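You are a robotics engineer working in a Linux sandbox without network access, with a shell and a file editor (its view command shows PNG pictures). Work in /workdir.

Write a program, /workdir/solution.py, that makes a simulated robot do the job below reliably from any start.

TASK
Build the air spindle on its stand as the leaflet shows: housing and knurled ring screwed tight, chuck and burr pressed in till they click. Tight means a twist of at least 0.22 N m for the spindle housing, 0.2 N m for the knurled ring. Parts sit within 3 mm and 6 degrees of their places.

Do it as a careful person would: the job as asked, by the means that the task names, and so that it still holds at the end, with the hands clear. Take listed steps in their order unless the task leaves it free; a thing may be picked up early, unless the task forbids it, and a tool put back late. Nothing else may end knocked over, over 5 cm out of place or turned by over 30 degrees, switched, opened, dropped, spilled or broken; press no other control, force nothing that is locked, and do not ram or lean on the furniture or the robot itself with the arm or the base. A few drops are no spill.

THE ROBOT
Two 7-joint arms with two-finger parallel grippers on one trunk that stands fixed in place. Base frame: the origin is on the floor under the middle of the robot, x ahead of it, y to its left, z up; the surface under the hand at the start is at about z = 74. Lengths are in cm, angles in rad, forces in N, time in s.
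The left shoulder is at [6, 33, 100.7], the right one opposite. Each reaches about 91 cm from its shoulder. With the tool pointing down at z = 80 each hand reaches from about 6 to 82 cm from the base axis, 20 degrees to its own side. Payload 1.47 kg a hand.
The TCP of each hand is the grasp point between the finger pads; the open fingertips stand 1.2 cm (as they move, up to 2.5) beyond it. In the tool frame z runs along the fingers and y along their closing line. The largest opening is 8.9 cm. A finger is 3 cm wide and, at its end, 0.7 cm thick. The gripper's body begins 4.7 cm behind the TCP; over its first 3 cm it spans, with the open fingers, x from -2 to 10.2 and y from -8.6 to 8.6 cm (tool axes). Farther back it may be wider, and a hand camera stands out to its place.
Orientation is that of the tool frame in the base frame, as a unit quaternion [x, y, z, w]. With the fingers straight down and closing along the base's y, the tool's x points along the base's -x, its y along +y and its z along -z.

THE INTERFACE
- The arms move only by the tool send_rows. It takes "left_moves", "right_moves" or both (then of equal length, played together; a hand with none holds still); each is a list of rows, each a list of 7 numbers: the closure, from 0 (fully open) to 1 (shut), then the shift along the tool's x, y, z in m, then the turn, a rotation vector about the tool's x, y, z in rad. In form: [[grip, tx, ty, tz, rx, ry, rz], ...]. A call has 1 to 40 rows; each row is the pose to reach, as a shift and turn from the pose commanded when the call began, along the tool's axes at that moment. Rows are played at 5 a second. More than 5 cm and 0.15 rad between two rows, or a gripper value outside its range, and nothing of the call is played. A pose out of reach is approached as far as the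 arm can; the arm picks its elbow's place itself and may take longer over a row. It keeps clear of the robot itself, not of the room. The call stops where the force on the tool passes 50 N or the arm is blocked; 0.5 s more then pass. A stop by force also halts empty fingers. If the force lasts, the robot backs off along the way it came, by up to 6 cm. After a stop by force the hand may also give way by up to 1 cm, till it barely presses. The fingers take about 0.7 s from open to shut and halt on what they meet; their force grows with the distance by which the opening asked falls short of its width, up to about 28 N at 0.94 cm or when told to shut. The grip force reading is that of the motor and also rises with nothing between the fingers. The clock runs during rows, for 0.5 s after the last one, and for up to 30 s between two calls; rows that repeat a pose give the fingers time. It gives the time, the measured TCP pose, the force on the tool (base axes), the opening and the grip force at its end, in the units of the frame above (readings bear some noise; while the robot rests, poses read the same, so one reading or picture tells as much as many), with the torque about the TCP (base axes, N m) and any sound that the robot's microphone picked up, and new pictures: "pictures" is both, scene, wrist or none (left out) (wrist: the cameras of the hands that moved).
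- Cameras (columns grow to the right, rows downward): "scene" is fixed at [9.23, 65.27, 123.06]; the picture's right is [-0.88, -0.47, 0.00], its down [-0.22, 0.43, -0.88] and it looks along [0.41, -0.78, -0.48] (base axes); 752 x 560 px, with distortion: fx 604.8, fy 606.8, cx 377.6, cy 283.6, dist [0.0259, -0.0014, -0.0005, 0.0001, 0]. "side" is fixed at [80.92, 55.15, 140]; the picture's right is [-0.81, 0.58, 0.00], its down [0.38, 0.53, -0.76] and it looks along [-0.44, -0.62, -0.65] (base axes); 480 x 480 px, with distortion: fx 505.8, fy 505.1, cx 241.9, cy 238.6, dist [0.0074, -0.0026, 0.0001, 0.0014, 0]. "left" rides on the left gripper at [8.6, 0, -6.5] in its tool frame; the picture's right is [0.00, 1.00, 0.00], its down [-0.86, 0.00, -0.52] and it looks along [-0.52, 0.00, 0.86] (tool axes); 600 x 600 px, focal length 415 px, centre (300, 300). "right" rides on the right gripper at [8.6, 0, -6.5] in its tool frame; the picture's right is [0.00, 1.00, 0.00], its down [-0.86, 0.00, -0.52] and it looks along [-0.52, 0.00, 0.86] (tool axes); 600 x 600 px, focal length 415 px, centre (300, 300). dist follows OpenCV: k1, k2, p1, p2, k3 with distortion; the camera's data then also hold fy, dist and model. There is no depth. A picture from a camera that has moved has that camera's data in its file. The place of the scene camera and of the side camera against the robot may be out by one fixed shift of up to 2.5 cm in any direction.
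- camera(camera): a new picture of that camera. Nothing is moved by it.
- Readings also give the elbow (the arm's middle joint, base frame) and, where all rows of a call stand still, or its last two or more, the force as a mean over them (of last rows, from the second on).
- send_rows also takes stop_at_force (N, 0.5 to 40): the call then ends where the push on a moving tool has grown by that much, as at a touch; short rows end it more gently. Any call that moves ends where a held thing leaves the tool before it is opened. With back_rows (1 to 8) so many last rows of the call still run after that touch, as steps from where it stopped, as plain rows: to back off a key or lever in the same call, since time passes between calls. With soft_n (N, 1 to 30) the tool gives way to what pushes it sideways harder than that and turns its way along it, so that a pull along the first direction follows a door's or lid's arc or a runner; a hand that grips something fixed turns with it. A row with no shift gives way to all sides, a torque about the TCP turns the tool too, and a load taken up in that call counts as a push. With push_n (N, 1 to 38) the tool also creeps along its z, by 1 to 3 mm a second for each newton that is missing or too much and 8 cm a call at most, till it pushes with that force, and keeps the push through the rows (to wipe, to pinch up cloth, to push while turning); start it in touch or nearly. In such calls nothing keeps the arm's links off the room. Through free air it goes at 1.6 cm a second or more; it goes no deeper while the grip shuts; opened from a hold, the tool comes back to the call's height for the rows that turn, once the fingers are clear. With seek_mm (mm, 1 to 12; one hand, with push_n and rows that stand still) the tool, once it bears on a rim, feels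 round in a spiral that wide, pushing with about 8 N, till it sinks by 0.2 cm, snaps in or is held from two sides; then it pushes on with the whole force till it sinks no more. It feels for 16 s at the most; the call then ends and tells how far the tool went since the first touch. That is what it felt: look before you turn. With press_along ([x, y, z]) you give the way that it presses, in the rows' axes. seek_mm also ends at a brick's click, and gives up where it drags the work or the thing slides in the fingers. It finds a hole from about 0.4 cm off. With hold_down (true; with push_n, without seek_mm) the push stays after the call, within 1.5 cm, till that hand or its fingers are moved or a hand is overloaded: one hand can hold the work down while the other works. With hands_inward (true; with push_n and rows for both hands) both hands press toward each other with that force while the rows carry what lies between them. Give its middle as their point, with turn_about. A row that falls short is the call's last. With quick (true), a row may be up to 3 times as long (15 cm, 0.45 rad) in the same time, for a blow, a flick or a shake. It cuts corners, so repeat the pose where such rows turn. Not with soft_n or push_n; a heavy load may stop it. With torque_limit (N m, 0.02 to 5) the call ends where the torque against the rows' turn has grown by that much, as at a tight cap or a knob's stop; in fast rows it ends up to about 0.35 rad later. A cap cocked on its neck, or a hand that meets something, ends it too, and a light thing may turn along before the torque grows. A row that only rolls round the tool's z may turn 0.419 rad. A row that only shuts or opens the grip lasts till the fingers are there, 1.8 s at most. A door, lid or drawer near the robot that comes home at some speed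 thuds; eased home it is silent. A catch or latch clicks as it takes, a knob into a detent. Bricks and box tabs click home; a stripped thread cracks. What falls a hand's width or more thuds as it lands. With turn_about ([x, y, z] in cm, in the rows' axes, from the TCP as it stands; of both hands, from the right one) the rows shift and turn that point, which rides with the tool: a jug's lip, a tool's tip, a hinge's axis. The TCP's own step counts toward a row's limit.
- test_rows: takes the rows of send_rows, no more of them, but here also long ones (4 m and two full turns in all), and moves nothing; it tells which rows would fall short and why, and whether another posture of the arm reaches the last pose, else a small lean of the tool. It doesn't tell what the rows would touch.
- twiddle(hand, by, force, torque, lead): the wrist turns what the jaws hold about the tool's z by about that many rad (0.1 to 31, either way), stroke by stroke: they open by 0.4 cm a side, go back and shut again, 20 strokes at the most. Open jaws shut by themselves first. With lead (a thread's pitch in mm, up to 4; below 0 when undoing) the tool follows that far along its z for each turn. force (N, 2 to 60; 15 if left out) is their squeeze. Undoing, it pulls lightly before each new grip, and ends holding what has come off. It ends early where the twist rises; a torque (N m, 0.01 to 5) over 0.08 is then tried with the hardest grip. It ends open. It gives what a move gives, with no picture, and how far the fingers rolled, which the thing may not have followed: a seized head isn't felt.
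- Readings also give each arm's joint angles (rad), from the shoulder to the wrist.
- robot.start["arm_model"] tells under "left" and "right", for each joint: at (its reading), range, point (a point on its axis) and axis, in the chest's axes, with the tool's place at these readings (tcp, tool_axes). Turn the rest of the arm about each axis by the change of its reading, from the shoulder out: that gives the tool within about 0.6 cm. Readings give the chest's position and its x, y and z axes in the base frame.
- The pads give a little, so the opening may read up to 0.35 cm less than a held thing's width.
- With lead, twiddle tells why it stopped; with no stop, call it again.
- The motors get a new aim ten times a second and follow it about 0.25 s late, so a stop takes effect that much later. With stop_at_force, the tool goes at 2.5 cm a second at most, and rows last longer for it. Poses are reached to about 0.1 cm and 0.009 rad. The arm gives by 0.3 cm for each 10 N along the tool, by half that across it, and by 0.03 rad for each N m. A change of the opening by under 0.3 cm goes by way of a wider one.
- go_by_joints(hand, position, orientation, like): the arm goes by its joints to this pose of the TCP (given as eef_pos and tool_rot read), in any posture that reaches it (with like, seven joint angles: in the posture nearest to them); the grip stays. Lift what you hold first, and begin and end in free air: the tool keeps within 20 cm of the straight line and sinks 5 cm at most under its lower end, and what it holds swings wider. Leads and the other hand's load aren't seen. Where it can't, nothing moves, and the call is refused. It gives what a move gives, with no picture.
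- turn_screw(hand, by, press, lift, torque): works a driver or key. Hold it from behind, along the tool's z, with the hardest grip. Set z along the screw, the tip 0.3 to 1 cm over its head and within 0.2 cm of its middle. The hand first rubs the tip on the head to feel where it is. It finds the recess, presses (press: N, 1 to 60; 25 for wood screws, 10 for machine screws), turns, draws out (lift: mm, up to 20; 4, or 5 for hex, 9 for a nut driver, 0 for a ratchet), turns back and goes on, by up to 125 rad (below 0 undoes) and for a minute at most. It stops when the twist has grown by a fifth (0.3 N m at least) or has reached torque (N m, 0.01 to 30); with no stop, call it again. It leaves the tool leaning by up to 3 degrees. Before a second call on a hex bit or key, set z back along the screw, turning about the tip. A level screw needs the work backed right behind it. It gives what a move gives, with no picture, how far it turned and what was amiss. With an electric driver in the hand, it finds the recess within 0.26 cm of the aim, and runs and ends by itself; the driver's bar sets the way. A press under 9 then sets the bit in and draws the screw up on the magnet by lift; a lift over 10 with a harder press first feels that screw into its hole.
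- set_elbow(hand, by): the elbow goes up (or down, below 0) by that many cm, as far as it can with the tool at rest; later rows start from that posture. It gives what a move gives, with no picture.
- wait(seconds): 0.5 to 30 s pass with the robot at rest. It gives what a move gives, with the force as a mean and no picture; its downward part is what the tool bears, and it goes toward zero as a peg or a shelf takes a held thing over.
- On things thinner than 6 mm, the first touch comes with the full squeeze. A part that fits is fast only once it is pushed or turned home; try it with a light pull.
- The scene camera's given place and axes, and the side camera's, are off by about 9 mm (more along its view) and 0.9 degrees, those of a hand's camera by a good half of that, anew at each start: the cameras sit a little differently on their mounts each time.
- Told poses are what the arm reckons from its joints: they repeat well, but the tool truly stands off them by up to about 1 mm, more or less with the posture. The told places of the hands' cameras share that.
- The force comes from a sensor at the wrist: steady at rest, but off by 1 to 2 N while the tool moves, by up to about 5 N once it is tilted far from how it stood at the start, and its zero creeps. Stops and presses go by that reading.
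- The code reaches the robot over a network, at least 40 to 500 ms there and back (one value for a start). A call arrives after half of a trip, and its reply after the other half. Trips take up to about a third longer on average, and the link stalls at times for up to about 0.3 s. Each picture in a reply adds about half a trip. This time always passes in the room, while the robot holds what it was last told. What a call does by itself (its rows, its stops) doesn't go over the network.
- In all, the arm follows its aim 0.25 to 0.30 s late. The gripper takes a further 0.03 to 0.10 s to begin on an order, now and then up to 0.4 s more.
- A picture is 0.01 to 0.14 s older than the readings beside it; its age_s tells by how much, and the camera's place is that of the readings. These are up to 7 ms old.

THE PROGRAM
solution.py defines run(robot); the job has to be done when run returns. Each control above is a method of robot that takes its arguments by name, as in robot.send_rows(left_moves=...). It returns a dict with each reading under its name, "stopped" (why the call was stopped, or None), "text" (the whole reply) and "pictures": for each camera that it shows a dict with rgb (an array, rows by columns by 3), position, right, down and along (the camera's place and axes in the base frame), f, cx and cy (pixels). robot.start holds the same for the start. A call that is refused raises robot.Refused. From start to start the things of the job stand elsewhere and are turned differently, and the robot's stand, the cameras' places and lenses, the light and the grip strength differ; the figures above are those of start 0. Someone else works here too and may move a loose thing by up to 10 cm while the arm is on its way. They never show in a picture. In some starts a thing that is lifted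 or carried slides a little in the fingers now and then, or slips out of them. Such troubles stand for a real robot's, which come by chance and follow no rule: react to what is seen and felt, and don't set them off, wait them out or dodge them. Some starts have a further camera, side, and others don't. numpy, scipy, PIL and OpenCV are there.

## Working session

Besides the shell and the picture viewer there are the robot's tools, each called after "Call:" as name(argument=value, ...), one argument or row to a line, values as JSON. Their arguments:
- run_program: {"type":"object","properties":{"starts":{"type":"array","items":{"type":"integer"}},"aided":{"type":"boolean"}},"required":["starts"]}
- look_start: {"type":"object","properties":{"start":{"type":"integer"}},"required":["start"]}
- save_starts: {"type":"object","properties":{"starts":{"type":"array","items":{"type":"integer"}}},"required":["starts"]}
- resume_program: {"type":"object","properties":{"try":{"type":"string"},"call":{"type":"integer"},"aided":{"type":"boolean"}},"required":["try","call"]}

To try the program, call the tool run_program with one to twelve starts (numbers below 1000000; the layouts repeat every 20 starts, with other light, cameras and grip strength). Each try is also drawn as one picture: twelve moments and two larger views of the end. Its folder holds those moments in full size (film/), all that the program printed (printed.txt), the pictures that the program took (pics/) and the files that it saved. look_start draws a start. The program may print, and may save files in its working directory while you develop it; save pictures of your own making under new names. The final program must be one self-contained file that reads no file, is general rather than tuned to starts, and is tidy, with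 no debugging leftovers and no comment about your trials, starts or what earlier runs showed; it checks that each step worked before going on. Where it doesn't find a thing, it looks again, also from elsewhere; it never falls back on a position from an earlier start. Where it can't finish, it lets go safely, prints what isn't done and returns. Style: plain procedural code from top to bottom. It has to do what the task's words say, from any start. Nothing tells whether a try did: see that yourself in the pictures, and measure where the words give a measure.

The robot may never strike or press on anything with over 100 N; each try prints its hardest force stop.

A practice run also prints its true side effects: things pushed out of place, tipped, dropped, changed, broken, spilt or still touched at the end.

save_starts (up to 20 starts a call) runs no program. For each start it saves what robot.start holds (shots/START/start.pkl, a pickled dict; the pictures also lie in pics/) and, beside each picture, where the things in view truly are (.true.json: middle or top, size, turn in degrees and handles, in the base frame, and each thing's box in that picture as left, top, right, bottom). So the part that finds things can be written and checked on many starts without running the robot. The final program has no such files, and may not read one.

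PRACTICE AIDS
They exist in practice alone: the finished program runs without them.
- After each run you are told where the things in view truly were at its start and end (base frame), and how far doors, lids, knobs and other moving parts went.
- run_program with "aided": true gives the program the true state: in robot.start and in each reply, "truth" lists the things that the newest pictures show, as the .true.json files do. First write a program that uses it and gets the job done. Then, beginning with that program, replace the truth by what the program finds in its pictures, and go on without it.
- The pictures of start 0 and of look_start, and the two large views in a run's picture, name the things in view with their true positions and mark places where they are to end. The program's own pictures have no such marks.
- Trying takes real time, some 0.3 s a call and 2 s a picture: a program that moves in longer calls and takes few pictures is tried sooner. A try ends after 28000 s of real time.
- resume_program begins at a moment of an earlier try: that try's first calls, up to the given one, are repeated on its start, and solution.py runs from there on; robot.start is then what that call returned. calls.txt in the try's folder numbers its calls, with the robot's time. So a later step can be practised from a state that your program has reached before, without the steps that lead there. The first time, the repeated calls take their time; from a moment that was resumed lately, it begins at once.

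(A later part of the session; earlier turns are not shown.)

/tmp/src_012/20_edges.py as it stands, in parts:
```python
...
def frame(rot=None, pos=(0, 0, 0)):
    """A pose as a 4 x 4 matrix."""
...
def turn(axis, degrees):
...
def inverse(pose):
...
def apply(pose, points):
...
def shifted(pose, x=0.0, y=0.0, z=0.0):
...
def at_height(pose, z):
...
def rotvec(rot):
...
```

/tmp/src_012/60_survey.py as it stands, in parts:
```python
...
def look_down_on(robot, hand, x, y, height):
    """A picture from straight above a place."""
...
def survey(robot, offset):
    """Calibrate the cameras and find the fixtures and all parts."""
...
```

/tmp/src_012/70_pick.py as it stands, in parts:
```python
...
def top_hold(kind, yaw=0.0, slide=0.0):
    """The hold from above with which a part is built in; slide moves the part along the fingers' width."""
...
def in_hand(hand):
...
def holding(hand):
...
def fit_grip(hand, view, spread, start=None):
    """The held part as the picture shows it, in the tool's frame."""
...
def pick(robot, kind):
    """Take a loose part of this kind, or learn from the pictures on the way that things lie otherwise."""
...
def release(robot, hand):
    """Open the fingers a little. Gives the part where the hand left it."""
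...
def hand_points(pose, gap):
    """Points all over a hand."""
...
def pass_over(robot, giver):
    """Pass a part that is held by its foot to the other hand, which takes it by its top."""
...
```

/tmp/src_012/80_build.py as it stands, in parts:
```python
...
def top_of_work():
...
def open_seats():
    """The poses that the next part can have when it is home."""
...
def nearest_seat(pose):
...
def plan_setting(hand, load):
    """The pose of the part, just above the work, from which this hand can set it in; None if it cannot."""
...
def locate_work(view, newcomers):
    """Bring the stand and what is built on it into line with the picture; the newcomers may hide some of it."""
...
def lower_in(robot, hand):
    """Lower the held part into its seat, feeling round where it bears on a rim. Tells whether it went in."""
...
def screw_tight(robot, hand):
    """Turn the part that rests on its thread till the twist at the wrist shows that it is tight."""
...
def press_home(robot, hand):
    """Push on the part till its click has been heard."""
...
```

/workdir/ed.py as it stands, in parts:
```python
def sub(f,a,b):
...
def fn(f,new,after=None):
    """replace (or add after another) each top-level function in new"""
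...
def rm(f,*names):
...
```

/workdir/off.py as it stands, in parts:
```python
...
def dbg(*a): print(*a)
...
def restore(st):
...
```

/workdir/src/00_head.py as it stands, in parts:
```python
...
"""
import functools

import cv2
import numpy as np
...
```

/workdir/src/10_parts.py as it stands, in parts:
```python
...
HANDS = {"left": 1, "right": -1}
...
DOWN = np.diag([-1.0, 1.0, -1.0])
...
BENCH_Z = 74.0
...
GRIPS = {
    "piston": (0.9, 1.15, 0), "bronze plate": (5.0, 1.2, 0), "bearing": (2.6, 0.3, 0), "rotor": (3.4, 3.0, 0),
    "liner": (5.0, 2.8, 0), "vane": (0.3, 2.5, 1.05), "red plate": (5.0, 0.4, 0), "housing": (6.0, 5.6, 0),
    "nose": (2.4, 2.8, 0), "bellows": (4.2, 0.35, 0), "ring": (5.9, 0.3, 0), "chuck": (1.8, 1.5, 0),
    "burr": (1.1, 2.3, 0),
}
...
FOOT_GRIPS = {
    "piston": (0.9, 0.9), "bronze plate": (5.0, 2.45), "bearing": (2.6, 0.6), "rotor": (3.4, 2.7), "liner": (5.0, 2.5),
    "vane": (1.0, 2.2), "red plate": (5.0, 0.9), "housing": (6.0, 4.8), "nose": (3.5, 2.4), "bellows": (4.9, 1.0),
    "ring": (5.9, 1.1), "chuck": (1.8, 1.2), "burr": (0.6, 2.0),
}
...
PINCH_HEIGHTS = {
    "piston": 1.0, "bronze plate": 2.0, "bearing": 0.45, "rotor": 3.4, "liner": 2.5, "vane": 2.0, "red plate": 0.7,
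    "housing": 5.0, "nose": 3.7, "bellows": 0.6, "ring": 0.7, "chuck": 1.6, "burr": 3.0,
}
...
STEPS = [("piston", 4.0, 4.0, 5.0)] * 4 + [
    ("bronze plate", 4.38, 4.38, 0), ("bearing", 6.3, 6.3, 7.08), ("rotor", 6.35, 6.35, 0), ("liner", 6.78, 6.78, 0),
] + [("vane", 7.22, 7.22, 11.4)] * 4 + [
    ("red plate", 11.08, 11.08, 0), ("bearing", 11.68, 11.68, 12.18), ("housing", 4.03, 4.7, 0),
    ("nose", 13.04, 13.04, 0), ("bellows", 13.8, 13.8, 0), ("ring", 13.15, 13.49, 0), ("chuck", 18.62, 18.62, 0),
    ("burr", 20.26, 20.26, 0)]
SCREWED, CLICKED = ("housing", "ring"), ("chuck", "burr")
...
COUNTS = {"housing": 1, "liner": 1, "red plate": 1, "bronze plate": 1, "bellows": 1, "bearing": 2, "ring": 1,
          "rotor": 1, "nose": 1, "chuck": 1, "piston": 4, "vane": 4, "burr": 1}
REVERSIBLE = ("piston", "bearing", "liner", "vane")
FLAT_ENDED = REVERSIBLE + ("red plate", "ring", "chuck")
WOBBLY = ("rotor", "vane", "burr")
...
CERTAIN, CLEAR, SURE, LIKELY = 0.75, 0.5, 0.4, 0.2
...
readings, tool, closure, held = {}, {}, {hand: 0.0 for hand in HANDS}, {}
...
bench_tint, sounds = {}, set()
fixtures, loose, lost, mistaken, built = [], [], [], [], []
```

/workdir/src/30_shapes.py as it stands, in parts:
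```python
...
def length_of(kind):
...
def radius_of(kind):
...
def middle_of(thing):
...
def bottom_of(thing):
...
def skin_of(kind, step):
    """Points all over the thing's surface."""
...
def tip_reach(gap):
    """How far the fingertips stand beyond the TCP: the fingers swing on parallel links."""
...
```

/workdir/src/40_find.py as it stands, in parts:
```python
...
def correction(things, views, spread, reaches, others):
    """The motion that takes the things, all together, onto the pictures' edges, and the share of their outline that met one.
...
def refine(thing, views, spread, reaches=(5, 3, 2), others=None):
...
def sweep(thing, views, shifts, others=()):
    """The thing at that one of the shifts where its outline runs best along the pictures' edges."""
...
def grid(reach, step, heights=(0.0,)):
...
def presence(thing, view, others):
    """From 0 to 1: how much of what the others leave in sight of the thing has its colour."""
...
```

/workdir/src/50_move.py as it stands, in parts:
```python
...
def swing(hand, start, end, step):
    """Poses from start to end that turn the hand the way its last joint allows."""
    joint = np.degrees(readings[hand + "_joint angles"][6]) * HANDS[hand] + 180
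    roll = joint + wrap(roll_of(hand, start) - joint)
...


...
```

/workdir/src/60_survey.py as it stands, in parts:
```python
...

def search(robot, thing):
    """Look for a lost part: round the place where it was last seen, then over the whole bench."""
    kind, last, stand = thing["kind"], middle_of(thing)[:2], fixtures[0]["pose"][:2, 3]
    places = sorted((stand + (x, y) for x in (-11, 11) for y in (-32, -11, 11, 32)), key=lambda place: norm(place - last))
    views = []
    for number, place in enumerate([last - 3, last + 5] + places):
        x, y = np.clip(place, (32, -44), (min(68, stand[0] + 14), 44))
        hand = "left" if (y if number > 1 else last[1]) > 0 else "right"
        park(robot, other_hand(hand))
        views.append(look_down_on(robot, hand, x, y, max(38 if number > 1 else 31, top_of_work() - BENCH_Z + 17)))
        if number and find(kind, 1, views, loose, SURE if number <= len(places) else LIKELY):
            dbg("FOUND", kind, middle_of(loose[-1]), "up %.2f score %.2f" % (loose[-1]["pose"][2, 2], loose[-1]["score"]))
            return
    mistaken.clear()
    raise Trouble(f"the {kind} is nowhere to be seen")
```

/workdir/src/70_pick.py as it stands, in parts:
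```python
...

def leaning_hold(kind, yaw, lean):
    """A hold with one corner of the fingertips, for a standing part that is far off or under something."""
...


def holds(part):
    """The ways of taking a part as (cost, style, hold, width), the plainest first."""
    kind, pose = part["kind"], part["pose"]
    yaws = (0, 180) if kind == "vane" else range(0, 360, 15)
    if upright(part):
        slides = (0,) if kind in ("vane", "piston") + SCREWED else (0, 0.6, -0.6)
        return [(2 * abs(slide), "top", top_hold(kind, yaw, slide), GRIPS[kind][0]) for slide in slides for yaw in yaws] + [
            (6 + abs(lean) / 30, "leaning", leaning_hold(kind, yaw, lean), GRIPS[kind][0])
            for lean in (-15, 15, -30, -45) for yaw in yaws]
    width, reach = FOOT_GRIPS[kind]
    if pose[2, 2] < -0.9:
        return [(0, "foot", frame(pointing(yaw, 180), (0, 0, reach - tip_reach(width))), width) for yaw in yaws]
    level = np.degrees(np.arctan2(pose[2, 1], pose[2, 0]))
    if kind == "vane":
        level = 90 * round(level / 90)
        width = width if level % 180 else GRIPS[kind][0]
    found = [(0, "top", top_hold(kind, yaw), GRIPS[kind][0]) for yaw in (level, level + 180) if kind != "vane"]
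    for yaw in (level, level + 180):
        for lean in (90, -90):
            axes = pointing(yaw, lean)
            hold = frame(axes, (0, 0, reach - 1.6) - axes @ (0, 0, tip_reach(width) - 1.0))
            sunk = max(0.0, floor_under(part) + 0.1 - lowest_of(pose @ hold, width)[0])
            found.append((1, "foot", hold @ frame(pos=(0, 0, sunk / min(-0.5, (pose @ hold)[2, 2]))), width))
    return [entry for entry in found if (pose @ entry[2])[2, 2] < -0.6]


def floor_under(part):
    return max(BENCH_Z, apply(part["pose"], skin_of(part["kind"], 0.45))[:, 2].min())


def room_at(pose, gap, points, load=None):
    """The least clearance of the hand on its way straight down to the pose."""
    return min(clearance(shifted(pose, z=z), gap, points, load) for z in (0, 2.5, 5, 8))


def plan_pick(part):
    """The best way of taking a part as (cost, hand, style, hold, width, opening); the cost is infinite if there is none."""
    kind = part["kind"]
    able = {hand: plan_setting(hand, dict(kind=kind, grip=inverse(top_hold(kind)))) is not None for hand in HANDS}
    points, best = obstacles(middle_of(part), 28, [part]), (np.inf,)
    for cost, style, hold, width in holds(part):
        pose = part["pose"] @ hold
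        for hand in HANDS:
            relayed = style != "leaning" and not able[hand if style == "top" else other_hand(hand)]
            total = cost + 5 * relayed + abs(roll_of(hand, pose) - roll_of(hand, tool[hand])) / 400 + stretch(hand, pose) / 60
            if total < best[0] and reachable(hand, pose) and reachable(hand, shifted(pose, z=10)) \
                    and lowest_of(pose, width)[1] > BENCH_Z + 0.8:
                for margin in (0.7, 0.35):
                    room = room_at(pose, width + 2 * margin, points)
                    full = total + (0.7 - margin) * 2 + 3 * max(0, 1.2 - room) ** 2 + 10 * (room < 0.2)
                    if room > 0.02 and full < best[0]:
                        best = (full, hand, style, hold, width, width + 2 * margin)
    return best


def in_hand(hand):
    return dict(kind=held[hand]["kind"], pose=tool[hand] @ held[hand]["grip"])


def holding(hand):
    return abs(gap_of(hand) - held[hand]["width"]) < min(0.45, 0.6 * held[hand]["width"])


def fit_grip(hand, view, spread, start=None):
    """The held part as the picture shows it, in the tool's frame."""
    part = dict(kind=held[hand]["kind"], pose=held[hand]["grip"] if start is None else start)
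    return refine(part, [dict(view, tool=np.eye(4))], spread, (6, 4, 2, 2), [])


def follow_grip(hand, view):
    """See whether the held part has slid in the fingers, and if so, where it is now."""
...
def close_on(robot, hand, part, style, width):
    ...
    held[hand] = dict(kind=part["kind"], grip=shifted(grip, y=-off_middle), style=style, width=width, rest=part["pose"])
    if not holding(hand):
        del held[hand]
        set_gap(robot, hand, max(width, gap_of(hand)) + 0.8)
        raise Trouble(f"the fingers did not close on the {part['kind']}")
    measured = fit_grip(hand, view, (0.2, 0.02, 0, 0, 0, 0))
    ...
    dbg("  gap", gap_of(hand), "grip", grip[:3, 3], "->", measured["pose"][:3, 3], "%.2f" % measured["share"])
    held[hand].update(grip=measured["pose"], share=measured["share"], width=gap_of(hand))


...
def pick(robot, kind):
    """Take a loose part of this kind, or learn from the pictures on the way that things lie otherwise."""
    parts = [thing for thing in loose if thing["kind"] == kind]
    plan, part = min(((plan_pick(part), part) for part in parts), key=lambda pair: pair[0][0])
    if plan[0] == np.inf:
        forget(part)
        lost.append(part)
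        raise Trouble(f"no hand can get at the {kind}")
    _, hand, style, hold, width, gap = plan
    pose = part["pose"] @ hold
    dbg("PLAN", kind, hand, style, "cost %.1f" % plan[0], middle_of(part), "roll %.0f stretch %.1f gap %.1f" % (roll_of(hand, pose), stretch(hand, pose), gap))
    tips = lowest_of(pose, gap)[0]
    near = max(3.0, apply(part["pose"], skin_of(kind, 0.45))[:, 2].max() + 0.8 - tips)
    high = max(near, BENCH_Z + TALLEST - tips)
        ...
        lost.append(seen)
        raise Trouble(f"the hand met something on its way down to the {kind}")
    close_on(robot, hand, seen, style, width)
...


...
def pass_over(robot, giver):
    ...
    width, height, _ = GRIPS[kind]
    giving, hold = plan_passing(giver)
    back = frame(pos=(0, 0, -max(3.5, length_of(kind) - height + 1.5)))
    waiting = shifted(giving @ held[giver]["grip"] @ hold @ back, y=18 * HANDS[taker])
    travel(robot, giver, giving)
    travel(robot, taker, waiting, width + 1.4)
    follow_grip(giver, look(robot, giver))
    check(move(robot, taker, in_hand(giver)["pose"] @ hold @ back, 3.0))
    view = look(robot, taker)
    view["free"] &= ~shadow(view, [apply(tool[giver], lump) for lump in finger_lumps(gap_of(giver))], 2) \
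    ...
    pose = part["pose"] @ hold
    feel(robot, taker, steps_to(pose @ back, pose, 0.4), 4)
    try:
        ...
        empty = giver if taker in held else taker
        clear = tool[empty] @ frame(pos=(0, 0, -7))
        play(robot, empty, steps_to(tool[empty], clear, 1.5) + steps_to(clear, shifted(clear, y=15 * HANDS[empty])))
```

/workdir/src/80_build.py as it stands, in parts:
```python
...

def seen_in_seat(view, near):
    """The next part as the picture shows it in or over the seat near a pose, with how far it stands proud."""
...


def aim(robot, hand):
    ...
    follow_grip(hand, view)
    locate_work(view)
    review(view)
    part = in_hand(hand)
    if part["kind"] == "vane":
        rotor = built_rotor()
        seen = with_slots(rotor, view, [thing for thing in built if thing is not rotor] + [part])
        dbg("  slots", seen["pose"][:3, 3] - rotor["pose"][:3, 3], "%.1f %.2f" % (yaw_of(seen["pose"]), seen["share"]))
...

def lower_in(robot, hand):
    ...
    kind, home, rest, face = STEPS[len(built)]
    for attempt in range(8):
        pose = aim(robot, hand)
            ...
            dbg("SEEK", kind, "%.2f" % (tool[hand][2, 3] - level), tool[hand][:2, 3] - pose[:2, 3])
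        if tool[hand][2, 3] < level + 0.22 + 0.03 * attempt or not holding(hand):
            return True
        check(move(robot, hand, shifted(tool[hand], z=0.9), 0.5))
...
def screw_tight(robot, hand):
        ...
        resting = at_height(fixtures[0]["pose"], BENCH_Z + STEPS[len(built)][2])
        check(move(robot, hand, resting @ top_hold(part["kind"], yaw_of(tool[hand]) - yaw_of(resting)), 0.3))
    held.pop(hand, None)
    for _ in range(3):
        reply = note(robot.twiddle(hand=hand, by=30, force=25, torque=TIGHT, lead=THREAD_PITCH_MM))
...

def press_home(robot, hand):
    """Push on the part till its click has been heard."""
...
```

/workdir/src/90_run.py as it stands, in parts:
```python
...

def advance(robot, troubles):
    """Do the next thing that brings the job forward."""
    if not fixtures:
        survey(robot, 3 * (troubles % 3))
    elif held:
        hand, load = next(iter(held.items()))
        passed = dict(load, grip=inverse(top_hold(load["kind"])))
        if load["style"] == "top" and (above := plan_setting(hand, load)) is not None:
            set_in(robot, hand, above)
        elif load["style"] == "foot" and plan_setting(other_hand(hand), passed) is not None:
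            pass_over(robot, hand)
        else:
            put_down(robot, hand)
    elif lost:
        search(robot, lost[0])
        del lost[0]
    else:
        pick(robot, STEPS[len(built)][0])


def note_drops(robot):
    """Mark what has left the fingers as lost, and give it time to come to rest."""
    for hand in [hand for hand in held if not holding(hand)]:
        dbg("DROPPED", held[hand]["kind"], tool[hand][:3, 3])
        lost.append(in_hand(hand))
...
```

```bash
cd /workdir && python3 - <<'E'
from ed import *
rm('70','leaning_hold')
fn('70','''
def holds(part):
    """The holds that lead to building a part in, as (cost, style, hold, width): by its top, or by its foot to pass it."""
    kind, pose = part["kind"], part["pose"]
    yaws = (0, 180) if kind == "vane" else range(0, 360, 15)
    if upright(part):
        slides = (0,) if kind in ("vane", "piston") + SCREWED else (0, 0.6, -0.6)
        return [(2 * abs(slide), "top", top_hold(kind, yaw, slide), GRIPS[kind][0]) for slide in slides for yaw in yaws]
    width, reach = FOOT_GRIPS[kind]
    if pose[2, 2] < -0.9:
        return [(3, "foot", frame(pointing(yaw, 180), (0, 0, reach - tip_reach(width))), width) for yaw in yaws]
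    level = np.degrees(np.arctan2(pose[2, 1], pose[2, 0]))
    if kind == "vane":
        level = 90 * round(level / 90)
        width = width if level % 180 else GRIPS[kind][0]
    found = [(0, "top", top_hold(kind, yaw + level * (kind != "vane")), GRIPS[kind][0]) for yaw in yaws]
    for yaw in (level, level + 180):
        for lean in (90, -90):
            axes = pointing(yaw, lean)
            hold = frame(axes, (0, 0, reach - 1.6) - axes @ (0, 0, tip_reach(width) - 1.0))
            sunk = max(0.0, floor_under(part) + 0.1 - lowest_of(pose @ hold, width)[0]) / max(0.5, -(pose @ hold)[2, 2])
            hold = hold @ frame(pos=(0, 0, -sunk))
            if sunk < 1 and plan_passing("left", dict(kind=kind, grip=inverse(hold), width=width))[0] > 0.1:
                found.append((2, "foot", hold, width))
    return [(cost, style, hold, width) for cost, style, hold, width in found
            if (pose @ hold)[2, 2] < -0.6 and lowest_of(pose @ hold, width)[0] > floor_under(part) + 0.05]


def pinches(part):
    """Holds with the ends of the fingers, which only serve to take the part to a better place."""
    kind, pose = part["kind"], part["pose"]
    point, axis = apply(pose, (0, 0, PINCH_HEIGHTS[kind])), pose[:3, 2]
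    skin, floor = apply(pose, skin_of(kind, 0.3)) - point, floor_under(part)
    if abs(axis[2]) > 0.9:
        sides = [(yaw_of(pose) + yaw, 0) for yaw in range(0, 360, 90 if kind == "vane" else 15)]
    else:
        heading = np.degrees(np.arctan2(axis[1], axis[0]))
        rolls = (0,) if kind == "vane" else (0, 0.3, -0.3, 0.6, -0.6)
        sides = [(heading + yaw, roll) for yaw in (0, 180) for roll in rolls]
        sides += [(heading + 90, 0), (heading - 90, 0)] * (kind in FLAT_ENDED and bool(abs(axis[2]) < 0.2))
    found = []
    for (yaw, roll), lean in itertools.product(sides, range(-45, 46, 15)):
        axes = Rotation.from_rotvec(roll * axis).as_matrix() @ pointing(yaw, lean)
        x, y, z = (skin @ axes).T
        for slide in (0, 0.6, -0.6, 1.1, -1.1):
            width = 2 * np.abs(y[(np.abs(x + slide) < 1.5) & (z < 0.3)]).max(initial=0)
            touching = frame(axes, point - axes @ (slide, 0, tip_reach(width)))
            spare = lowest_of(touching, width)[0] - floor - 0.08 - 0.7 * abs(axes[2, 1])
            depth = min(0.7, spare / -axes[2, 2])
            if depth > 0.05 + 0.04 * width * (kind != "vane") and axes[2, 2] < -0.6:
                hold = inverse(pose) @ touching @ frame(pos=(0, 0, depth))
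                stays_askew = abs(hold[2, 2]) < 0.65 and radius_of(kind) > 0.7 * length_of(kind)
                cost = 8 + abs(lean) / 30 + 2 * abs(roll) + abs(slide) - 2 * depth + 5 * stays_askew
                found.append((cost, "pinch", hold, width))
    return sorted(found, key=lambda entry: entry[0])


def floor_under(part):
    return max(BENCH_Z, bottom_of(part))


def plan_pick(part, ways):
    """The best of these ways of taking a part as (cost, hand, style, hold, width, opening), or an infinite cost."""
    kind = part["kind"]
    able = {hand: plan_setting(hand, dict(kind=kind, grip=inverse(top_hold(kind)))) is not None for hand in HANDS}
    points, best = obstacles(middle_of(part), 28, [part]), (np.inf,)
    for (cost, style, hold, width), hand in itertools.product(ways(part), HANDS):
        pose = part["pose"] @ hold
        relayed = style != "pinch" and not able[hand if style == "top" else other_hand(hand)]
        cost += 5 * relayed + abs(roll_of(hand, pose) - roll_of(hand, tool[hand])) / 400 + stretch(hand, pose) / 60
        if cost < best[0] and reachable(hand, pose) and reachable(hand, shifted(pose, z=10)) \\
                and lowest_of(pose, width)[1] > BENCH_Z + 0.8:
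            for margin in (0.7, 0.35):
                room = room_at(pose, width + 2 * margin, points)
                total = cost + (0.7 - margin) * 2 + 3 * max(0, 1.2 - room) ** 2 + 10 * (room < 0.2)
                if room > 0.02 and total < best[0]:
                    best = (total, hand, style, hold, width, width + 2 * margin)
    return best


def choose_part(kind):
    """The loose part of this kind that is easiest to take, or else a part that hems it in, and the plan for it."""
    parts = [thing for thing in loose if thing["kind"] == kind]
    around = sorted((thing for thing in loose if 0 < norm(middle_of(thing) - middle_of(parts[0])) < 9),
                    key=lambda thing: norm(middle_of(thing) - middle_of(parts[0])) - radius_of(thing["kind"]))
    options = []
    for things, ways, enough in [(parts, holds, 9), (parts, pinches, 99)] + [([thing], holds, 99) for thing in around]:
        options += [(plan_pick(thing, ways), thing) for thing in things]
        plan, part = min(options, key=lambda option: option[0][0])
        if plan[0] < enough:
            return part, plan
    forget(parts[0])
    lost.append(parts[0])
    raise Trouble(f"no hand can get at the {kind}")
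''',after='top_hold')
sub('00','import functools\n','import functools\nimport itertools\n')
sub('70','''    parts = [thing for thing in loose if thing["kind"] == kind]
    plan, part = min(((plan_pick(part), part) for part in parts), key=lambda pair: pair[0][0])
    if plan[0] == np.inf:
        forget(part)
        lost.append(part)
        raise Trouble(f"no hand can get at the {kind}")
    _, hand, style, hold, width, gap = plan
''','''    part, (_, hand, style, hold, width, gap) = choose_part(kind)
''')
sub('70','''dbg("PLAN", kind, hand, style, "cost %.1f" % plan[0]''','''dbg("PLAN", part["kind"], hand, style, "cost %.1f" % _''')
sub('70','''apply(part["pose"], skin_of(kind, 0.45))[:, 2].max() + 0.8 - tips)''','''apply(part["pose"], skin_of(part["kind"], 0.45))[:, 2].max() + 0.8 - tips)''')
sub('70','''on its way down to the {kind}")''','''on its way down to the {part['kind']}")''')
fn('70','''
def room_at(pose, gap, points, load=None):
    """The least clearance of the hand on its way straight down to the pose."""
    room = clearance(pose, gap, points, load)
    return room if room <= 0 else min(room, *(clearance(shifted(pose, z=z), gap, points, load) for z in (2.5, 5, 8)))


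def follow_grip(hand, view):
    """Measure again how the held part sits: it may have slid or tilted in the fingers."""
    load = held[hand]
    middle = frame(pos=apply(load["grip"], (0, 0, length_of(load["kind"]) / 2)))
    tilted = [dict(kind=load["kind"], pose=middle @ frame(turn("y", tilt)) @ inverse(middle) @ load["grip"])
              for tilt in range(-24, 25, 4)]
    swept = [sweep(part, [dict(view, tool=np.eye(4))], grid(0.9, 0.06)[:, [0, 2, 1]]) for part in tilted]
    starts = sorted(swept, key=lambda part: -part["score"])[:3] + [swept[len(swept) // 2]]
    same = fit_grip(hand, view, (0.2, 0.02, 0, 0, 0, 0))
    moved = max((fit_grip(hand, view, (0.15, 0.02, 0.15, 0, 0.05, 0), part["pose"]) for part in starts),
                key=lambda part: part["share"])
    dbg("  inhand", same["pose"][:3, 3] - load["grip"][:3, 3], "%.2f, moved %.2f" % (same["share"], moved["share"]))
    if moved["share"] > same["share"] + 0.1: dbg("  SLID?", load["kind"], moved["pose"][:3, 3] - load["grip"][:3, 3], "%.1f deg" % np.degrees(rotvec(moved["pose"] @ inverse(load["grip"])))[1], "%.2f>%.2f" % (same["share"], moved["share"]))
    load["grip"] = (moved if moved["share"] > same["share"] + 0.1 else same)["pose"]


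def locate(part, views):
    """The part as close pictures show it near the place where it was thought to be."""
    kind = part["kind"]
    if in_rack(part):
        rack = min(fixtures, key=lambda thing: norm(middle_of(thing) - middle_of(part)))
        motion, _ = correction([rack, part], views[-1:], (0.5, 0.5, 0, 0, 0, 0.02), (7, 4, 2), fixtures + loose)
        tries = [judged(dict(part, pose=motion @ part["pose"]), views[-1:], (0.02, 0.05, 0, 0, 0, 0))]
    else:
        spread = (1, 1, 0, 0, 0, 0 if upright(part) and kind != "vane" else 0.2)
        tries = [judged(sweep(part, views, grid(0.6, 0.1)), views, spread, (5, 3, 2, 2))]
        if kind == "piston":
            tries.append(best_at(kind, middle_of(part), resting_poses(kind)[:1], views))
    if max(thing["score"] for thing in tries) < SURE or not upright(part):
        tries.append(best_at(kind, middle_of(part), resting_poses(kind), views))
    best = max(tries, key=lambda thing: merit(thing) - clashes(thing) + 0.04 * (thing is tries[0]))
    askew = judged(best, views, (0.3, 0.3, 0.3, 0.1, 0.1, 0.1 * (not upright(best))), (6, 4, 2, 2))
    return askew if askew["score"] > best["score"] + 0.15 and not in_rack(best) else best


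def free_places():
    """Places on the bench that both hands reach well, each with its distance from the nearest thing."""
    stand = fixtures[0]["pose"][:3, 3]
    points = obstacles(stand, 50)[:, :2]
    places = [place for place in (stand[0], 0, BENCH_Z) + grid(21, 3) if max(30, stand[0] - 16) < place[0] < stand[0] + 13
              and all(stretch(hand, frame(DOWN, place)) < 61 for hand in HANDS)]
    return [(place, min(norm(points - place[:2], axis=1).min(), (place[0] - stand[0] + 26) / 2)) for place in places]


def plan_placing(hand):
    """How the held part is to rest on the bench, so that it can be taken well from there."""
    load = held[hand]
    kind, rests = load["kind"], [np.eye(3)]
    if load["style"] != "top":
        rests = [load["rest"][:3, :3]] + [np.eye(3), turn("y", 180)] * (kind not in WOBBLY)
    points, options = obstacles(fixtures[0]["pose"][:3, 3], 50), []
    places = sorted(((norm(place[:2] - tool[hand][:2, 3]) / 12 - min(room, 7), place) for place, room in free_places()),
                    key=lambda entry: entry[0])
    for (cost, place), rest, yaw in itertools.product(places[:10], on_bench(kind, rests), range(0, 360, 20)):
        part = dict(kind=kind, pose=frame(turn("z", yaw), place) @ rest)
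        pose = part["pose"] @ inverse(load["grip"])
        tips, bulk = lowest_of(pose, load["width"])
        if pose[2, 2] < -0.59 and tips > BENCH_Z - 0.9 and bulk > BENCH_Z + 0.5 and reachable(hand, pose):
            room = room_at(pose, load["width"] + 1, points, load)
            turning = abs(roll_of(hand, pose) - roll_of(hand, tool[hand]))
            options.append((cost + 3 * max(0, 2 - room) ** 2 + turning / 100 - 3 * upright(part), part))
    if not options:
        raise Trouble(f"there is no place to put the {kind} down")
    parts = [part for _, part in sorted(options, key=lambda option: option[0])[:60]]
    return next((part for part in parts if plan_pick(right_way_up(part), holds)[0] < 5.5), parts[0])


def right_way_up(part):
    """The same part; if it is alike at both ends, with its upper end taken for its top."""
    return turned_over(part) if part["kind"] in REVERSIBLE and part["pose"][2, 2] < -0.1 else part


def turned_over(part):
    return dict(part, pose=part["pose"] @ frame(turn("y", 180), (0, 0, length_of(part["kind"]))))


def put_down(robot, hand):
    """Set the held part on a free place of the bench."""
    part = plan_placing(hand)
    dbg("PUTDOWN", part["kind"], middle_of(part), "up %.2f" % part["pose"][2, 2])
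    park(robot, other_hand(hand))
    travel(robot, hand, shifted(part["pose"] @ inverse(held[hand]["grip"]), z=2))
    follow_grip(hand, look(robot, hand))
    pose = part["pose"] @ inverse(held[hand]["grip"])
    above = shifted(pose, z=1.2)
    feel(robot, hand, steps_to(tool[hand], above, 0.4) + steps_to(above, shifted(pose, z=-0.6), 0.25), 3.5)
    release(robot, hand)
    loose.append(right_way_up(part))


def plan_passing(giver, load):
    """For passing a part, each hand leaning to its own side: the room between them, the giver's axes, the taker's hold."""
    kind, side, flipped = load["kind"], HANDS[giver], load["grip"][2, 2] > 0.7
    closing = 0 if kind == "vane" else yaw_of(inverse(load["grip"]))
    options = [(-np.inf, 0.0, None, None)]
    for sign, roll in itertools.product((1, -1), (45, -45) if flipped and kind != "chuck" else (0,)):
        giving = frame(pointing(-90 * side * sign, (90 if flipped else 45) * sign) @ turn("z", roll))
        points = hand_points(giving, load["width"])
        for yaw in range(0, 360, 180 if kind == "vane" else 90):
            hold = top_hold(kind, closing + yaw)
            taking = giving @ load["grip"] @ hold
            if taking[2, 2] < 0.3 and side * taking[1, 2] > 0.3:
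                room, before = (clearance(drawn_back(taking, by), GRIPS[kind][0] + 1.2, points) for by in (0, 2))
                ease = flipped * (giving[2, 0] + taking[2, 0]) - abs(taking[2, 1]) + taking[0, 0] / 2
                options.append((min(room, 0.2) + min(before, 2) / 10 + ease / 50, room, giving[:3, :3], hold))
    return max(options, key=lambda option: option[0])[1:]


def drawn_back(pose, distance):
    return pose @ frame(pos=(0, 0, -distance))


def passing_place(load, axes, hold):
    """The giver's pose over a free place of the bench, no higher than both hands need."""
    points = obstacles(fixtures[0]["pose"][:3, 3], 70)
    places = sorted((entry for entry in free_places() if entry[0][0] > 35),
                    key=lambda entry: abs(entry[0][1]) / 6 - min(entry[1], 7))
    for height, (place, _) in itertools.product(range(20 if axes[2, 2] > -0.3 else 8, 45, 3), places[:10]):
        giving = frame(axes, place + (0, 0, height))
        poses = [drawn_back(pose, by) for pose in (giving, giving @ load["grip"] @ hold) for by in (0, 7, 14, 20)]
        if min(clearance(giving, 7, points, load), *(clearance(pose, 7, points) for pose in poses)) > 2:
            return giving
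    raise Trouble("there is no room for both hands")
''',after='release')
sub('70','''    giving, hold = plan_passing(giver)
    back = frame(pos=(0, 0, -max(3.5, length_of(kind) - height + 1.5)))
    waiting = shifted(giving @ held[giver]["grip"] @ hold @ back, y=18 * HANDS[taker])
    travel(robot, giver, giving)
    travel(robot, taker, waiting, width + 1.4)
    follow_grip(giver, look(robot, giver))
    check(move(robot, taker, in_hand(giver)["pose"] @ hold @ back, 3.0))
''','''    _, axes, hold = plan_passing(giver, held[giver])
    back = max(3.5, length_of(kind) - height + 1.5)
    travel(robot, giver, passing_place(held[giver], axes, hold))
    travel(robot, taker, drawn_back(in_hand(giver)["pose"] @ hold, 20), width + 1.4)
    follow_grip(giver, look(robot, giver))
    check(move(robot, taker, drawn_back(in_hand(giver)["pose"] @ hold, back), 3.0))
''')
sub('70','steps_to(pose @ back, pose, 0.4)','steps_to(drawn_back(pose, back), pose, 0.4)')
sub('70','''        clear = tool[empty] @ frame(pos=(0, 0, -7))
        play(robot, empty, steps_to(tool[empty], clear, 1.5) + steps_to(clear, shifted(clear, y=15 * HANDS[empty])))
''','''        clear = drawn_back(tool[empty], 6)
        play(robot, empty, steps_to(tool[empty], clear, 1.5) + steps_to(clear, drawn_back(clear, 14)))
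''')
sub('70','grip=measured["pose"], share=measured["share"], width','grip=measured["pose"], width')

# ---- building
sub('80','''    locate_work(view)
    review(view)
    part = in_hand(hand)
''','''    part = in_hand(hand)
    locate_work(view, [part])
    review(view)
''')
sub('80','''        if tool[hand][2, 3] < level + 0.22 + 0.03 * attempt or not holding(hand):
''','''        if not holding(hand):
            raise Trouble(f"the {kind} has left the fingers")
        if tool[hand][2, 3] < level + 0.22 + 0.04 * attempt:
''')
sub('80','for attempt in range(8):','for attempt in range(5):')
rm('80','seen_in_seat')
fn('80','''
def seen_in_seat(views, near):
    """The next part as the pictures show it in or over the seat that is near a pose, and whether it is home."""
    kind, others = STEPS[len(built)][0], fixtures + built
    locate_work(views[-1], [dict(kind=kind, pose=nearest_seat(near))])
    home = dict(kind=kind, pose=nearest_seat(near))
    raised = sweep(home, views, grid(0.05, 0.05, np.arange(0.5, 3.0, 0.05)), others)
    low, high = (refine(start, views, (0.06, 0.06, spread, 0, 0, 0), (4, 3, 2)) for start, spread in ((home, 0), (raised, 0.1)))
    # An empty slot has the outline of a vane, so there the colour must decide.
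    weight = 0.8 if kind == "vane" else 0.5
    for thing in (low, high):
        thing["score"] = thing["share"] * (1 - weight + weight * max(presence(thing, view, others) for view in views))
    dbg("SEEN", kind, ["%.2f/%.2f" % (t["pose"][2, 3] - home["pose"][2, 3], t["score"]) for t in (low, high)])
    if high["score"] > low["score"] + 0.12 and high["pose"][2, 3] > home["pose"][2, 3] + (0.6 if kind == "vane" else 0.35):
        return dict(high, home=False)
    return dict(home, score=max(low["score"], high["score"] - 0.12), home=True)


def inspect(robot, hand, near):
    """Draw the hand back and look at the part that it has left."""
    kind, home = STEPS[len(built)][:2]
    top = max(top_of_work(), BENCH_Z + home + length_of(kind))
    clear = shifted(tool[hand], z=max(2.5, top + 1.5 - lowest_of(tool[hand], gap_of(hand))[0]))
    aside = steps_to(clear, clear @ frame(pos=(-4, 4, -1)), 2.0) if kind == "vane" else []
    check(play(robot, hand, steps_to(tool[hand], clear, 1.2) + [clear] + aside))
    return seen_in_seat([look(robot, hand)], near)


def tamp(robot, hand, pose):
    """Press with the fingertips on a part that has stuck where the tool let go of it."""
    above = at_height(pose, tool[hand][2, 3] + 1)
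    check(move(robot, hand, above, 2.0))
    set_gap(robot, hand, GRIPS[STEPS[len(built)][0]][0] - 1.3)
    feel(robot, hand, steps_to(above, pose, 0.3), 10)


def set_in(robot, hand, above):
    """Carry the held part to the work, set it in, make it fast and check it."""
    kind, _, _, face = STEPS[len(built)]
    park(robot, other_hand(hand))
    travel(robot, hand, above @ inverse(held[hand]["grip"]))
    sounds.clear()
    if not lower_in(robot, hand):
        if kind == "chuck":
            # Its ends look alike, but only one fits the spindle.
            held[hand].update(style="foot", grip=inverse(tool[hand]) @ turned_over(in_hand(hand))["pose"])
        else:
            put_down(robot, hand)
        raise Trouble(f"the {kind} does not go in")
    fast, left_at = False, tool[hand]
    if kind in SCREWED:
        fast = screw_tight(robot, hand)
    elif kind in CLICKED:
        fast = press_home(robot, hand)
    else:
        release(robot, hand)
    seen = inspect(robot, hand, above)
    if face and seen["score"] > LIKELY and not seen["home"]:
        tamp(robot, hand, left_at)
        seen = inspect(robot, hand, above)
    if fast and seen["home"]:
        built.append(seen)
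    elif seen["score"] < LIKELY:
        lost.append(seen)
        raise Trouble(f"the {kind} is not seen in its place")
    elif not take_stock(seen):
        raise Trouble(f"the {kind} is not home")


def take_stock(seen):
    """Count a part that rests in its seat as built if it needs nothing more, else as loose. Tells if it is built."""
    done = seen["home"] and seen["kind"] not in SCREWED + CLICKED
    (built if done else loose).append(seen)
    return done
''',after='press_home')
sub('80','for _ in range(3):','for _ in range(5):')

fn('60','''
def search(robot, thing):
    """Look for a lost part: round the place where it was last seen and in its seat, then over the whole bench."""
    kind, last, stand = thing["kind"], middle_of(thing)[:2], fixtures[0]["pose"][:2, 3]
    places = [stand + (x, y) for x in (-11, 11) for y in (-32, -11, 11, 32)] + [stand + (0, -58), stand + (0, 58)]
    places.sort(key=lambda place: norm(place - last))
    views, seated = [], dict(score=0.0)
    for number, place in enumerate([last - 4, last + 5] + places):
        x, y = np.clip(place, (32, -62), (min(68, stand[0] + 14), 62))
        hand = "left" if (y if number > 1 else last[1]) > 0 else "right"
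        park(robot, other_hand(hand))
        views.append(look_down_on(robot, hand, x, y, max(38 if number > 1 else 31, top_of_work() - BENCH_Z + 19)))
        if number == 1 and kind == STEPS[len(built)][0] and norm(last - stand) < 12:
            seated = max((seen_in_seat(views, seat) for seat in open_seats()), key=lambda seen: seen["score"])
        if seated["score"] > CLEAR:
            break
        least = LIKELY if number > len(places) else SURE
        if number and find(kind, 1, views, loose, max(least, seated["score"])):
            dbg("FOUND", kind, middle_of(loose[-1]), "up %.2f score %.2f views %d" % (loose[-1]["pose"][2, 2], loose[-1]["score"], len(views)))
            return
    if seated["score"] < 0.3:
        mistaken.clear()
        raise Trouble(f"the {kind} is nowhere to be seen")
    dbg("FOUND", kind, "in seat", seated["home"], seated["score"])
    take_stock(seated)
''')

fn('90','''
def advance(robot, troubles):
    """Do the next thing that brings the job forward."""
    kind = STEPS[len(built)][0]
    at_hand = any(thing["kind"] == kind for thing in loose)
    wanted = [thing for thing in lost if "sought" not in thing or (thing["kind"] == kind and not at_hand)]
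    if not fixtures:
        survey(robot, 3 * (troubles % 3))
    elif held:
        hand, load = next(iter(held.items()))
        style, passed = load["style"] if load["kind"] == kind else None, dict(load, grip=inverse(top_hold(kind)))
        if style == "top" and (above := plan_setting(hand, load)) is not None:
            set_in(robot, hand, above)
        elif style == "foot" and plan_setting(other_hand(hand), passed) is not None and plan_passing(hand, load)[0] > 0:
            pass_over(robot, hand)
        else:
            put_down(robot, hand)
    elif wanted:
        wanted[0]["sought"] = True
        search(robot, wanted[0])
        lost[:] = [thing for thing in lost if thing is not wanted[0]]
    else:
        pick(robot, kind)
''')
E
cat > t19.py <<'E'
from off import *
restore(pickle.load(open('runs/008_start7/st/state_survey.pkl','rb'))); lost.clear()
for h,s in HANDS.items(): tool[h]=frame(pointing(90*s),(32,52*s,98)); readings[h+'_joint angles']=[0]*7
X,Y=map(float,sys.argv[1:3])
L=[t for t in loose if norm(middle_of(t)[:2]-(X,Y))>14 or t["kind"]=="vane"]
for k in sys.argv[3:] or COUNTS:
    built[:]=[dict(kind=s[0],pose=at_height(shifted(fixtures[0]['pose'],.9 if s[0] in('piston','vane') else 0),74+s[1])) for s in STEPS[:[s[0] for s in STEPS].index(k)]]
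    seenz=set()
    for P in resting_poses(k):
        key=tuple(np.abs(P[2,:3]).round(1))+(P[2,2]>0,)
        if key in seenz: continue
        seenz.add(key); o=f'{k} up={P[2,2]:.2f}'; t0=time.time()
        for yaw in (0,) if abs(P[2,2])>.99 else (0,60,130,200,290):
            part=dict(kind=k,pose=frame(turn('z',yaw),(X,Y,74))@P); loose[:]=L+[part]; pl=plan_pick(part,holds)
            if pl[0]>9: pl=min(pl,plan_pick(part,pinches),key=lambda p:p[0])
            if pl[0]==np.inf: o+=' | NONE'; continue
            c,h,style,hold,w,g=pl; pose=part['pose']@hold; o+=f' | {h[0]} {style} {c:.0f}'
            held[h]=dict(kind=k,grip=inverse(hold),width=w,style=style,rest=part['pose']); loose[:]=L; T=tool[h]; tool[h]=pose
            if style=='foot':
                r,ax,hd=plan_passing(h,held[h]); o+=f' r{r:.1f} z{passing_place(held[h],ax,hd)[2,3]-74:.0f}'
            if style=='pinch':
                p=plan_placing(h); q=plan_pick(right_way_up(p),holds); o+=f' w{w:.1f} >{p["pose"][2,2]:.1f} {q[2] if len(q)>1 else "NONE"}'
            held.clear(); tool[h]=T
        print(o,'%.1fs'%(time.time()-t0))
E
(python3 t19.py 46 22 > /tmp/a.txt 2>&1 &); python3 t19.py 81 30; sleep 5; cat /tmp/a.txt
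```

```text
housing up=1.00 | l pinch 8 w5.9 >1.0 top 1.7s
housing up=-1.00 | l pinch 8 w5.9 >-1.0 foot 1.6s
housing up=0.00 | l pinch 8 w5.9 >0.0 foot | l pinch 8 w5.9 >0.0 foot | l pinch 8 w5.9 >0.0 foot | l pinch 8 w5.9 >0.0 foot | l pinch 8 w5.9 >0.0 foot 6.1s
liner up=1.00 | l pinch 8 w5.0 >1.0 top 2.2s
liner up=0.00 | l pinch 8 w5.0 >0.0 foot | l pinch 8 w5.0 >0.0 foot | l pinch 8 w5.0 >0.0 foot | l pinch 8 w5.0 >0.0 foot | l pinch 8 w5.0 >0.0 foot 5.6s
red plate up=1.00 | l pinch 9 w5.0 >1.0 top 1.5s
red plate up=-1.00 | NONE 0.2s
bronze plate up=1.00 | l pinch 8 w4.9 >1.0 top 1.7s
bronze plate up=-1.00 | l pinch 9 w4.9 >-1.0 foot 2.0s
bronze plate up=0.66 | l pinch 13 w4.9 >0.7 top | l pinch 9 w4.9 >0.7 top | l top 1 | l top 1 | l pinch 9 w4.9 >1.0 top 7.5s
bellows up=1.00 | l pinch 10 w4.8 >1.0 top 2.6s
bellows up=-0.44 | l pinch 8 w4.9 >-0.4 foot | l pinch 9 w4.9 >-0.4 foot | l foot 3 r0.9 z11 | l foot 3 r0.9 z11 | l pinch 9 w4.9 >-0.4 foot 6.0s
bellows up=-1.00 | l pinch 8 w4.9 >-1.0 foot 2.4s
bearing up=1.00 | l pinch 10 w2.5 >1.0 top 2.2s
ring up=1.00 | l pinch 9 w5.8 >1.0 top 2.5s
ring up=-1.00 | l pinch 9 w5.8 >-1.0 foot 2.4s
rotor up=1.00 | l pinch 8 w3.4 >1.0 top 1.2s
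rotor up=0.00 | l pinch 8 w3.4 >0.0 foot | l pinch 8 w3.4 >0.0 foot | l pinch 8 w3.4 >0.0 foot | l pinch 8 w3.4 >0.0 foot | l pinch 8 w3.4 >0.0 foot 5.6s
nose up=1.00 | l pinch 8 w2.4 >1.0 top 2.9s
nose up=-0.12 | l pinch 8 w2.4 >-0.1 foot | l pinch 9 w2.4 >-0.1 foot | l pinch 9 w2.4 >-0.1 foot | l pinch 8 w2.4 >-0.1 foot | l pinch 9 w2.4 >-0.1 foot 7.2s
chuck up=1.00 | l pinch 8 w1.8 >1.0 top 2.1s
chuck up=0.01 | l pinch 9 w1.8 >0.0 foot | l pinch 9 w3.2 >0.0 foot | l pinch 9 w3.2 >0.0 foot | l pinch 9 w1.8 >0.0 foot | l pinch 9 w3.2 >0.0 foot 4.9s
piston up=1.00 | l pinch 9 w0.9 >1.0 top 1.1s
piston up=0.00 | l pinch 10 w0.9 >0.0 foot | l pinch 10 w1.9 >0.0 foot | l pinch 11 w1.9 >0.0 foot | l pinch 10 w0.9 >0.0 foot | l pinch 10 w1.9 >0.0 foot 3.4s
vane up=1.00 | l pinch 8 w0.3 >1.0 top 0.7s
vane up=0.00 | NONE | NONE | NONE | NONE | NONE 0.2s
vane up=0.00 | l pinch 10 w0.3 >0.0 foot | l pinch 10 w4.0 >0.0 foot | l pinch 11 w4.0 >0.0 foot | l pinch 10 w0.3 >0.0 foot | l pinch 10 w4.0 >0.0 foot 3.3s
burr up=1.00 | l pinch 8 w1.1 >1.0 top 1.0s
burr up=0.09 | l pinch 10 w1.1 >0.1 foot | l pinch 11 w1.1 >0.1 foot | l pinch 11 w1.1 >0.1 foot | l pinch 10 w1.1 >0.1 foot | l pinch 11 w1.1 >0.1 foot 4.6s
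housing up=1.00 | l top 1 0.0s
housing up=-1.00 | l foot 4 r2.7 z23 0.2s
housing up=0.00 | l foot 3 r1.1 z11 | l foot 4 r1.1 z8 | l foot 3 r1.1 z8 | l foot 3 r1.1 z11 | l foot 3 r1.1 z11 0.9s
liner up=1.00 | l top 1 0.0s
liner up=0.00 | l foot 3 r0.5 z11 | l foot 3 r0.5 z8 | l foot 3 r0.5 z8 | l foot 3 r0.5 z11 | l foot 3 r0.5 z11 0.8s
red plate up=1.00 | l top 1 0.0s
red plate up=-1.00 | l foot 4 r1.7 z23 0.2s
bronze plate up=1.00 | l top 1 0.0s
bronze plate up=-1.00 | l foot 4 r1.7 z20 0.1s
bronze plate up=0.66 | l pinch 8 w4.9 >1.0 top | l top 1 | l pinch 7 w4.9 >0.7 top | l top 1 | r top 1 2.1s
bellows up=1.00 | l top 1 0.0s
bellows up=-0.44 | l pinch 8 w4.9 >-0.4 foot | l foot 3 r0.9 z11 | l foot 3 r0.9 z11 | l foot 3 r0.9 z11 | r foot 3 r0.9 z11 2.1s
bellows up=-1.00 | l foot 4 r1.4 z29 0.4s
bearing up=1.00 | l top 1 0.0s
ring up=1.00 | l top 1 0.0s
ring up=-1.00 | l foot 4 r2.4 z29 0.4s
rotor up=1.00 | l top 1 0.0s
rotor up=0.00 | l foot 3 r0.4 z8 | l foot 3 r0.4 z8 | l foot 3 r0.4 z8 | l foot 3 r0.4 z8 | l foot 3 r0.4 z8 0.7s
nose up=1.00 | l top 1 0.0s
nose up=-0.12 | l foot 3 r0.5 z11 | l foot 3 r0.5 z8 | l foot 3 r0.5 z8 | l foot 3 r0.5 z11 | l foot 3 r0.5 z11 1.5s
chuck up=1.00 | l top 1 0.0s
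chuck up=0.01 | l foot 3 r0.3 z14 | l foot 3 r0.3 z8 | l foot 3 r0.3 z8 | l foot 3 r0.3 z14 | l foot 3 r0.3 z14 1.5s
piston up=1.00 | l top 1 0.0s
piston up=0.00 | l foot 3 r0.2 z8 | l foot 3 r0.2 z8 | l foot 3 r0.2 z8 | l foot 3 r0.2 z8 | l foot 3 r0.2 z8 0.8s
vane up=1.00 | l top 1 0.0s
vane up=0.00 | l foot 3 r0.3 z8 | l foot 3 r0.3 z8 | l foot 3 r0.3 z8 | l foot 3 r0.3 z8 | l foot 3 r0.3 z8 0.9s
vane up=0.00 | l foot 3 r0.3 z11 | l foot 3 r0.3 z8 | l foot 3 r0.3 z8 | l foot 3 r0.3 z11 | l foot 3 r0.3 z11 1.0s
burr up=1.00 | l top 1 0.0s
burr up=0.09 | l foot 3 r0.3 z17 | l foot 3 r0.3 z14 | l foot 3 r0.3 z14 | l foot 3 r0.3 z17 | l foot 3 r0.3 z17 2.1s
```

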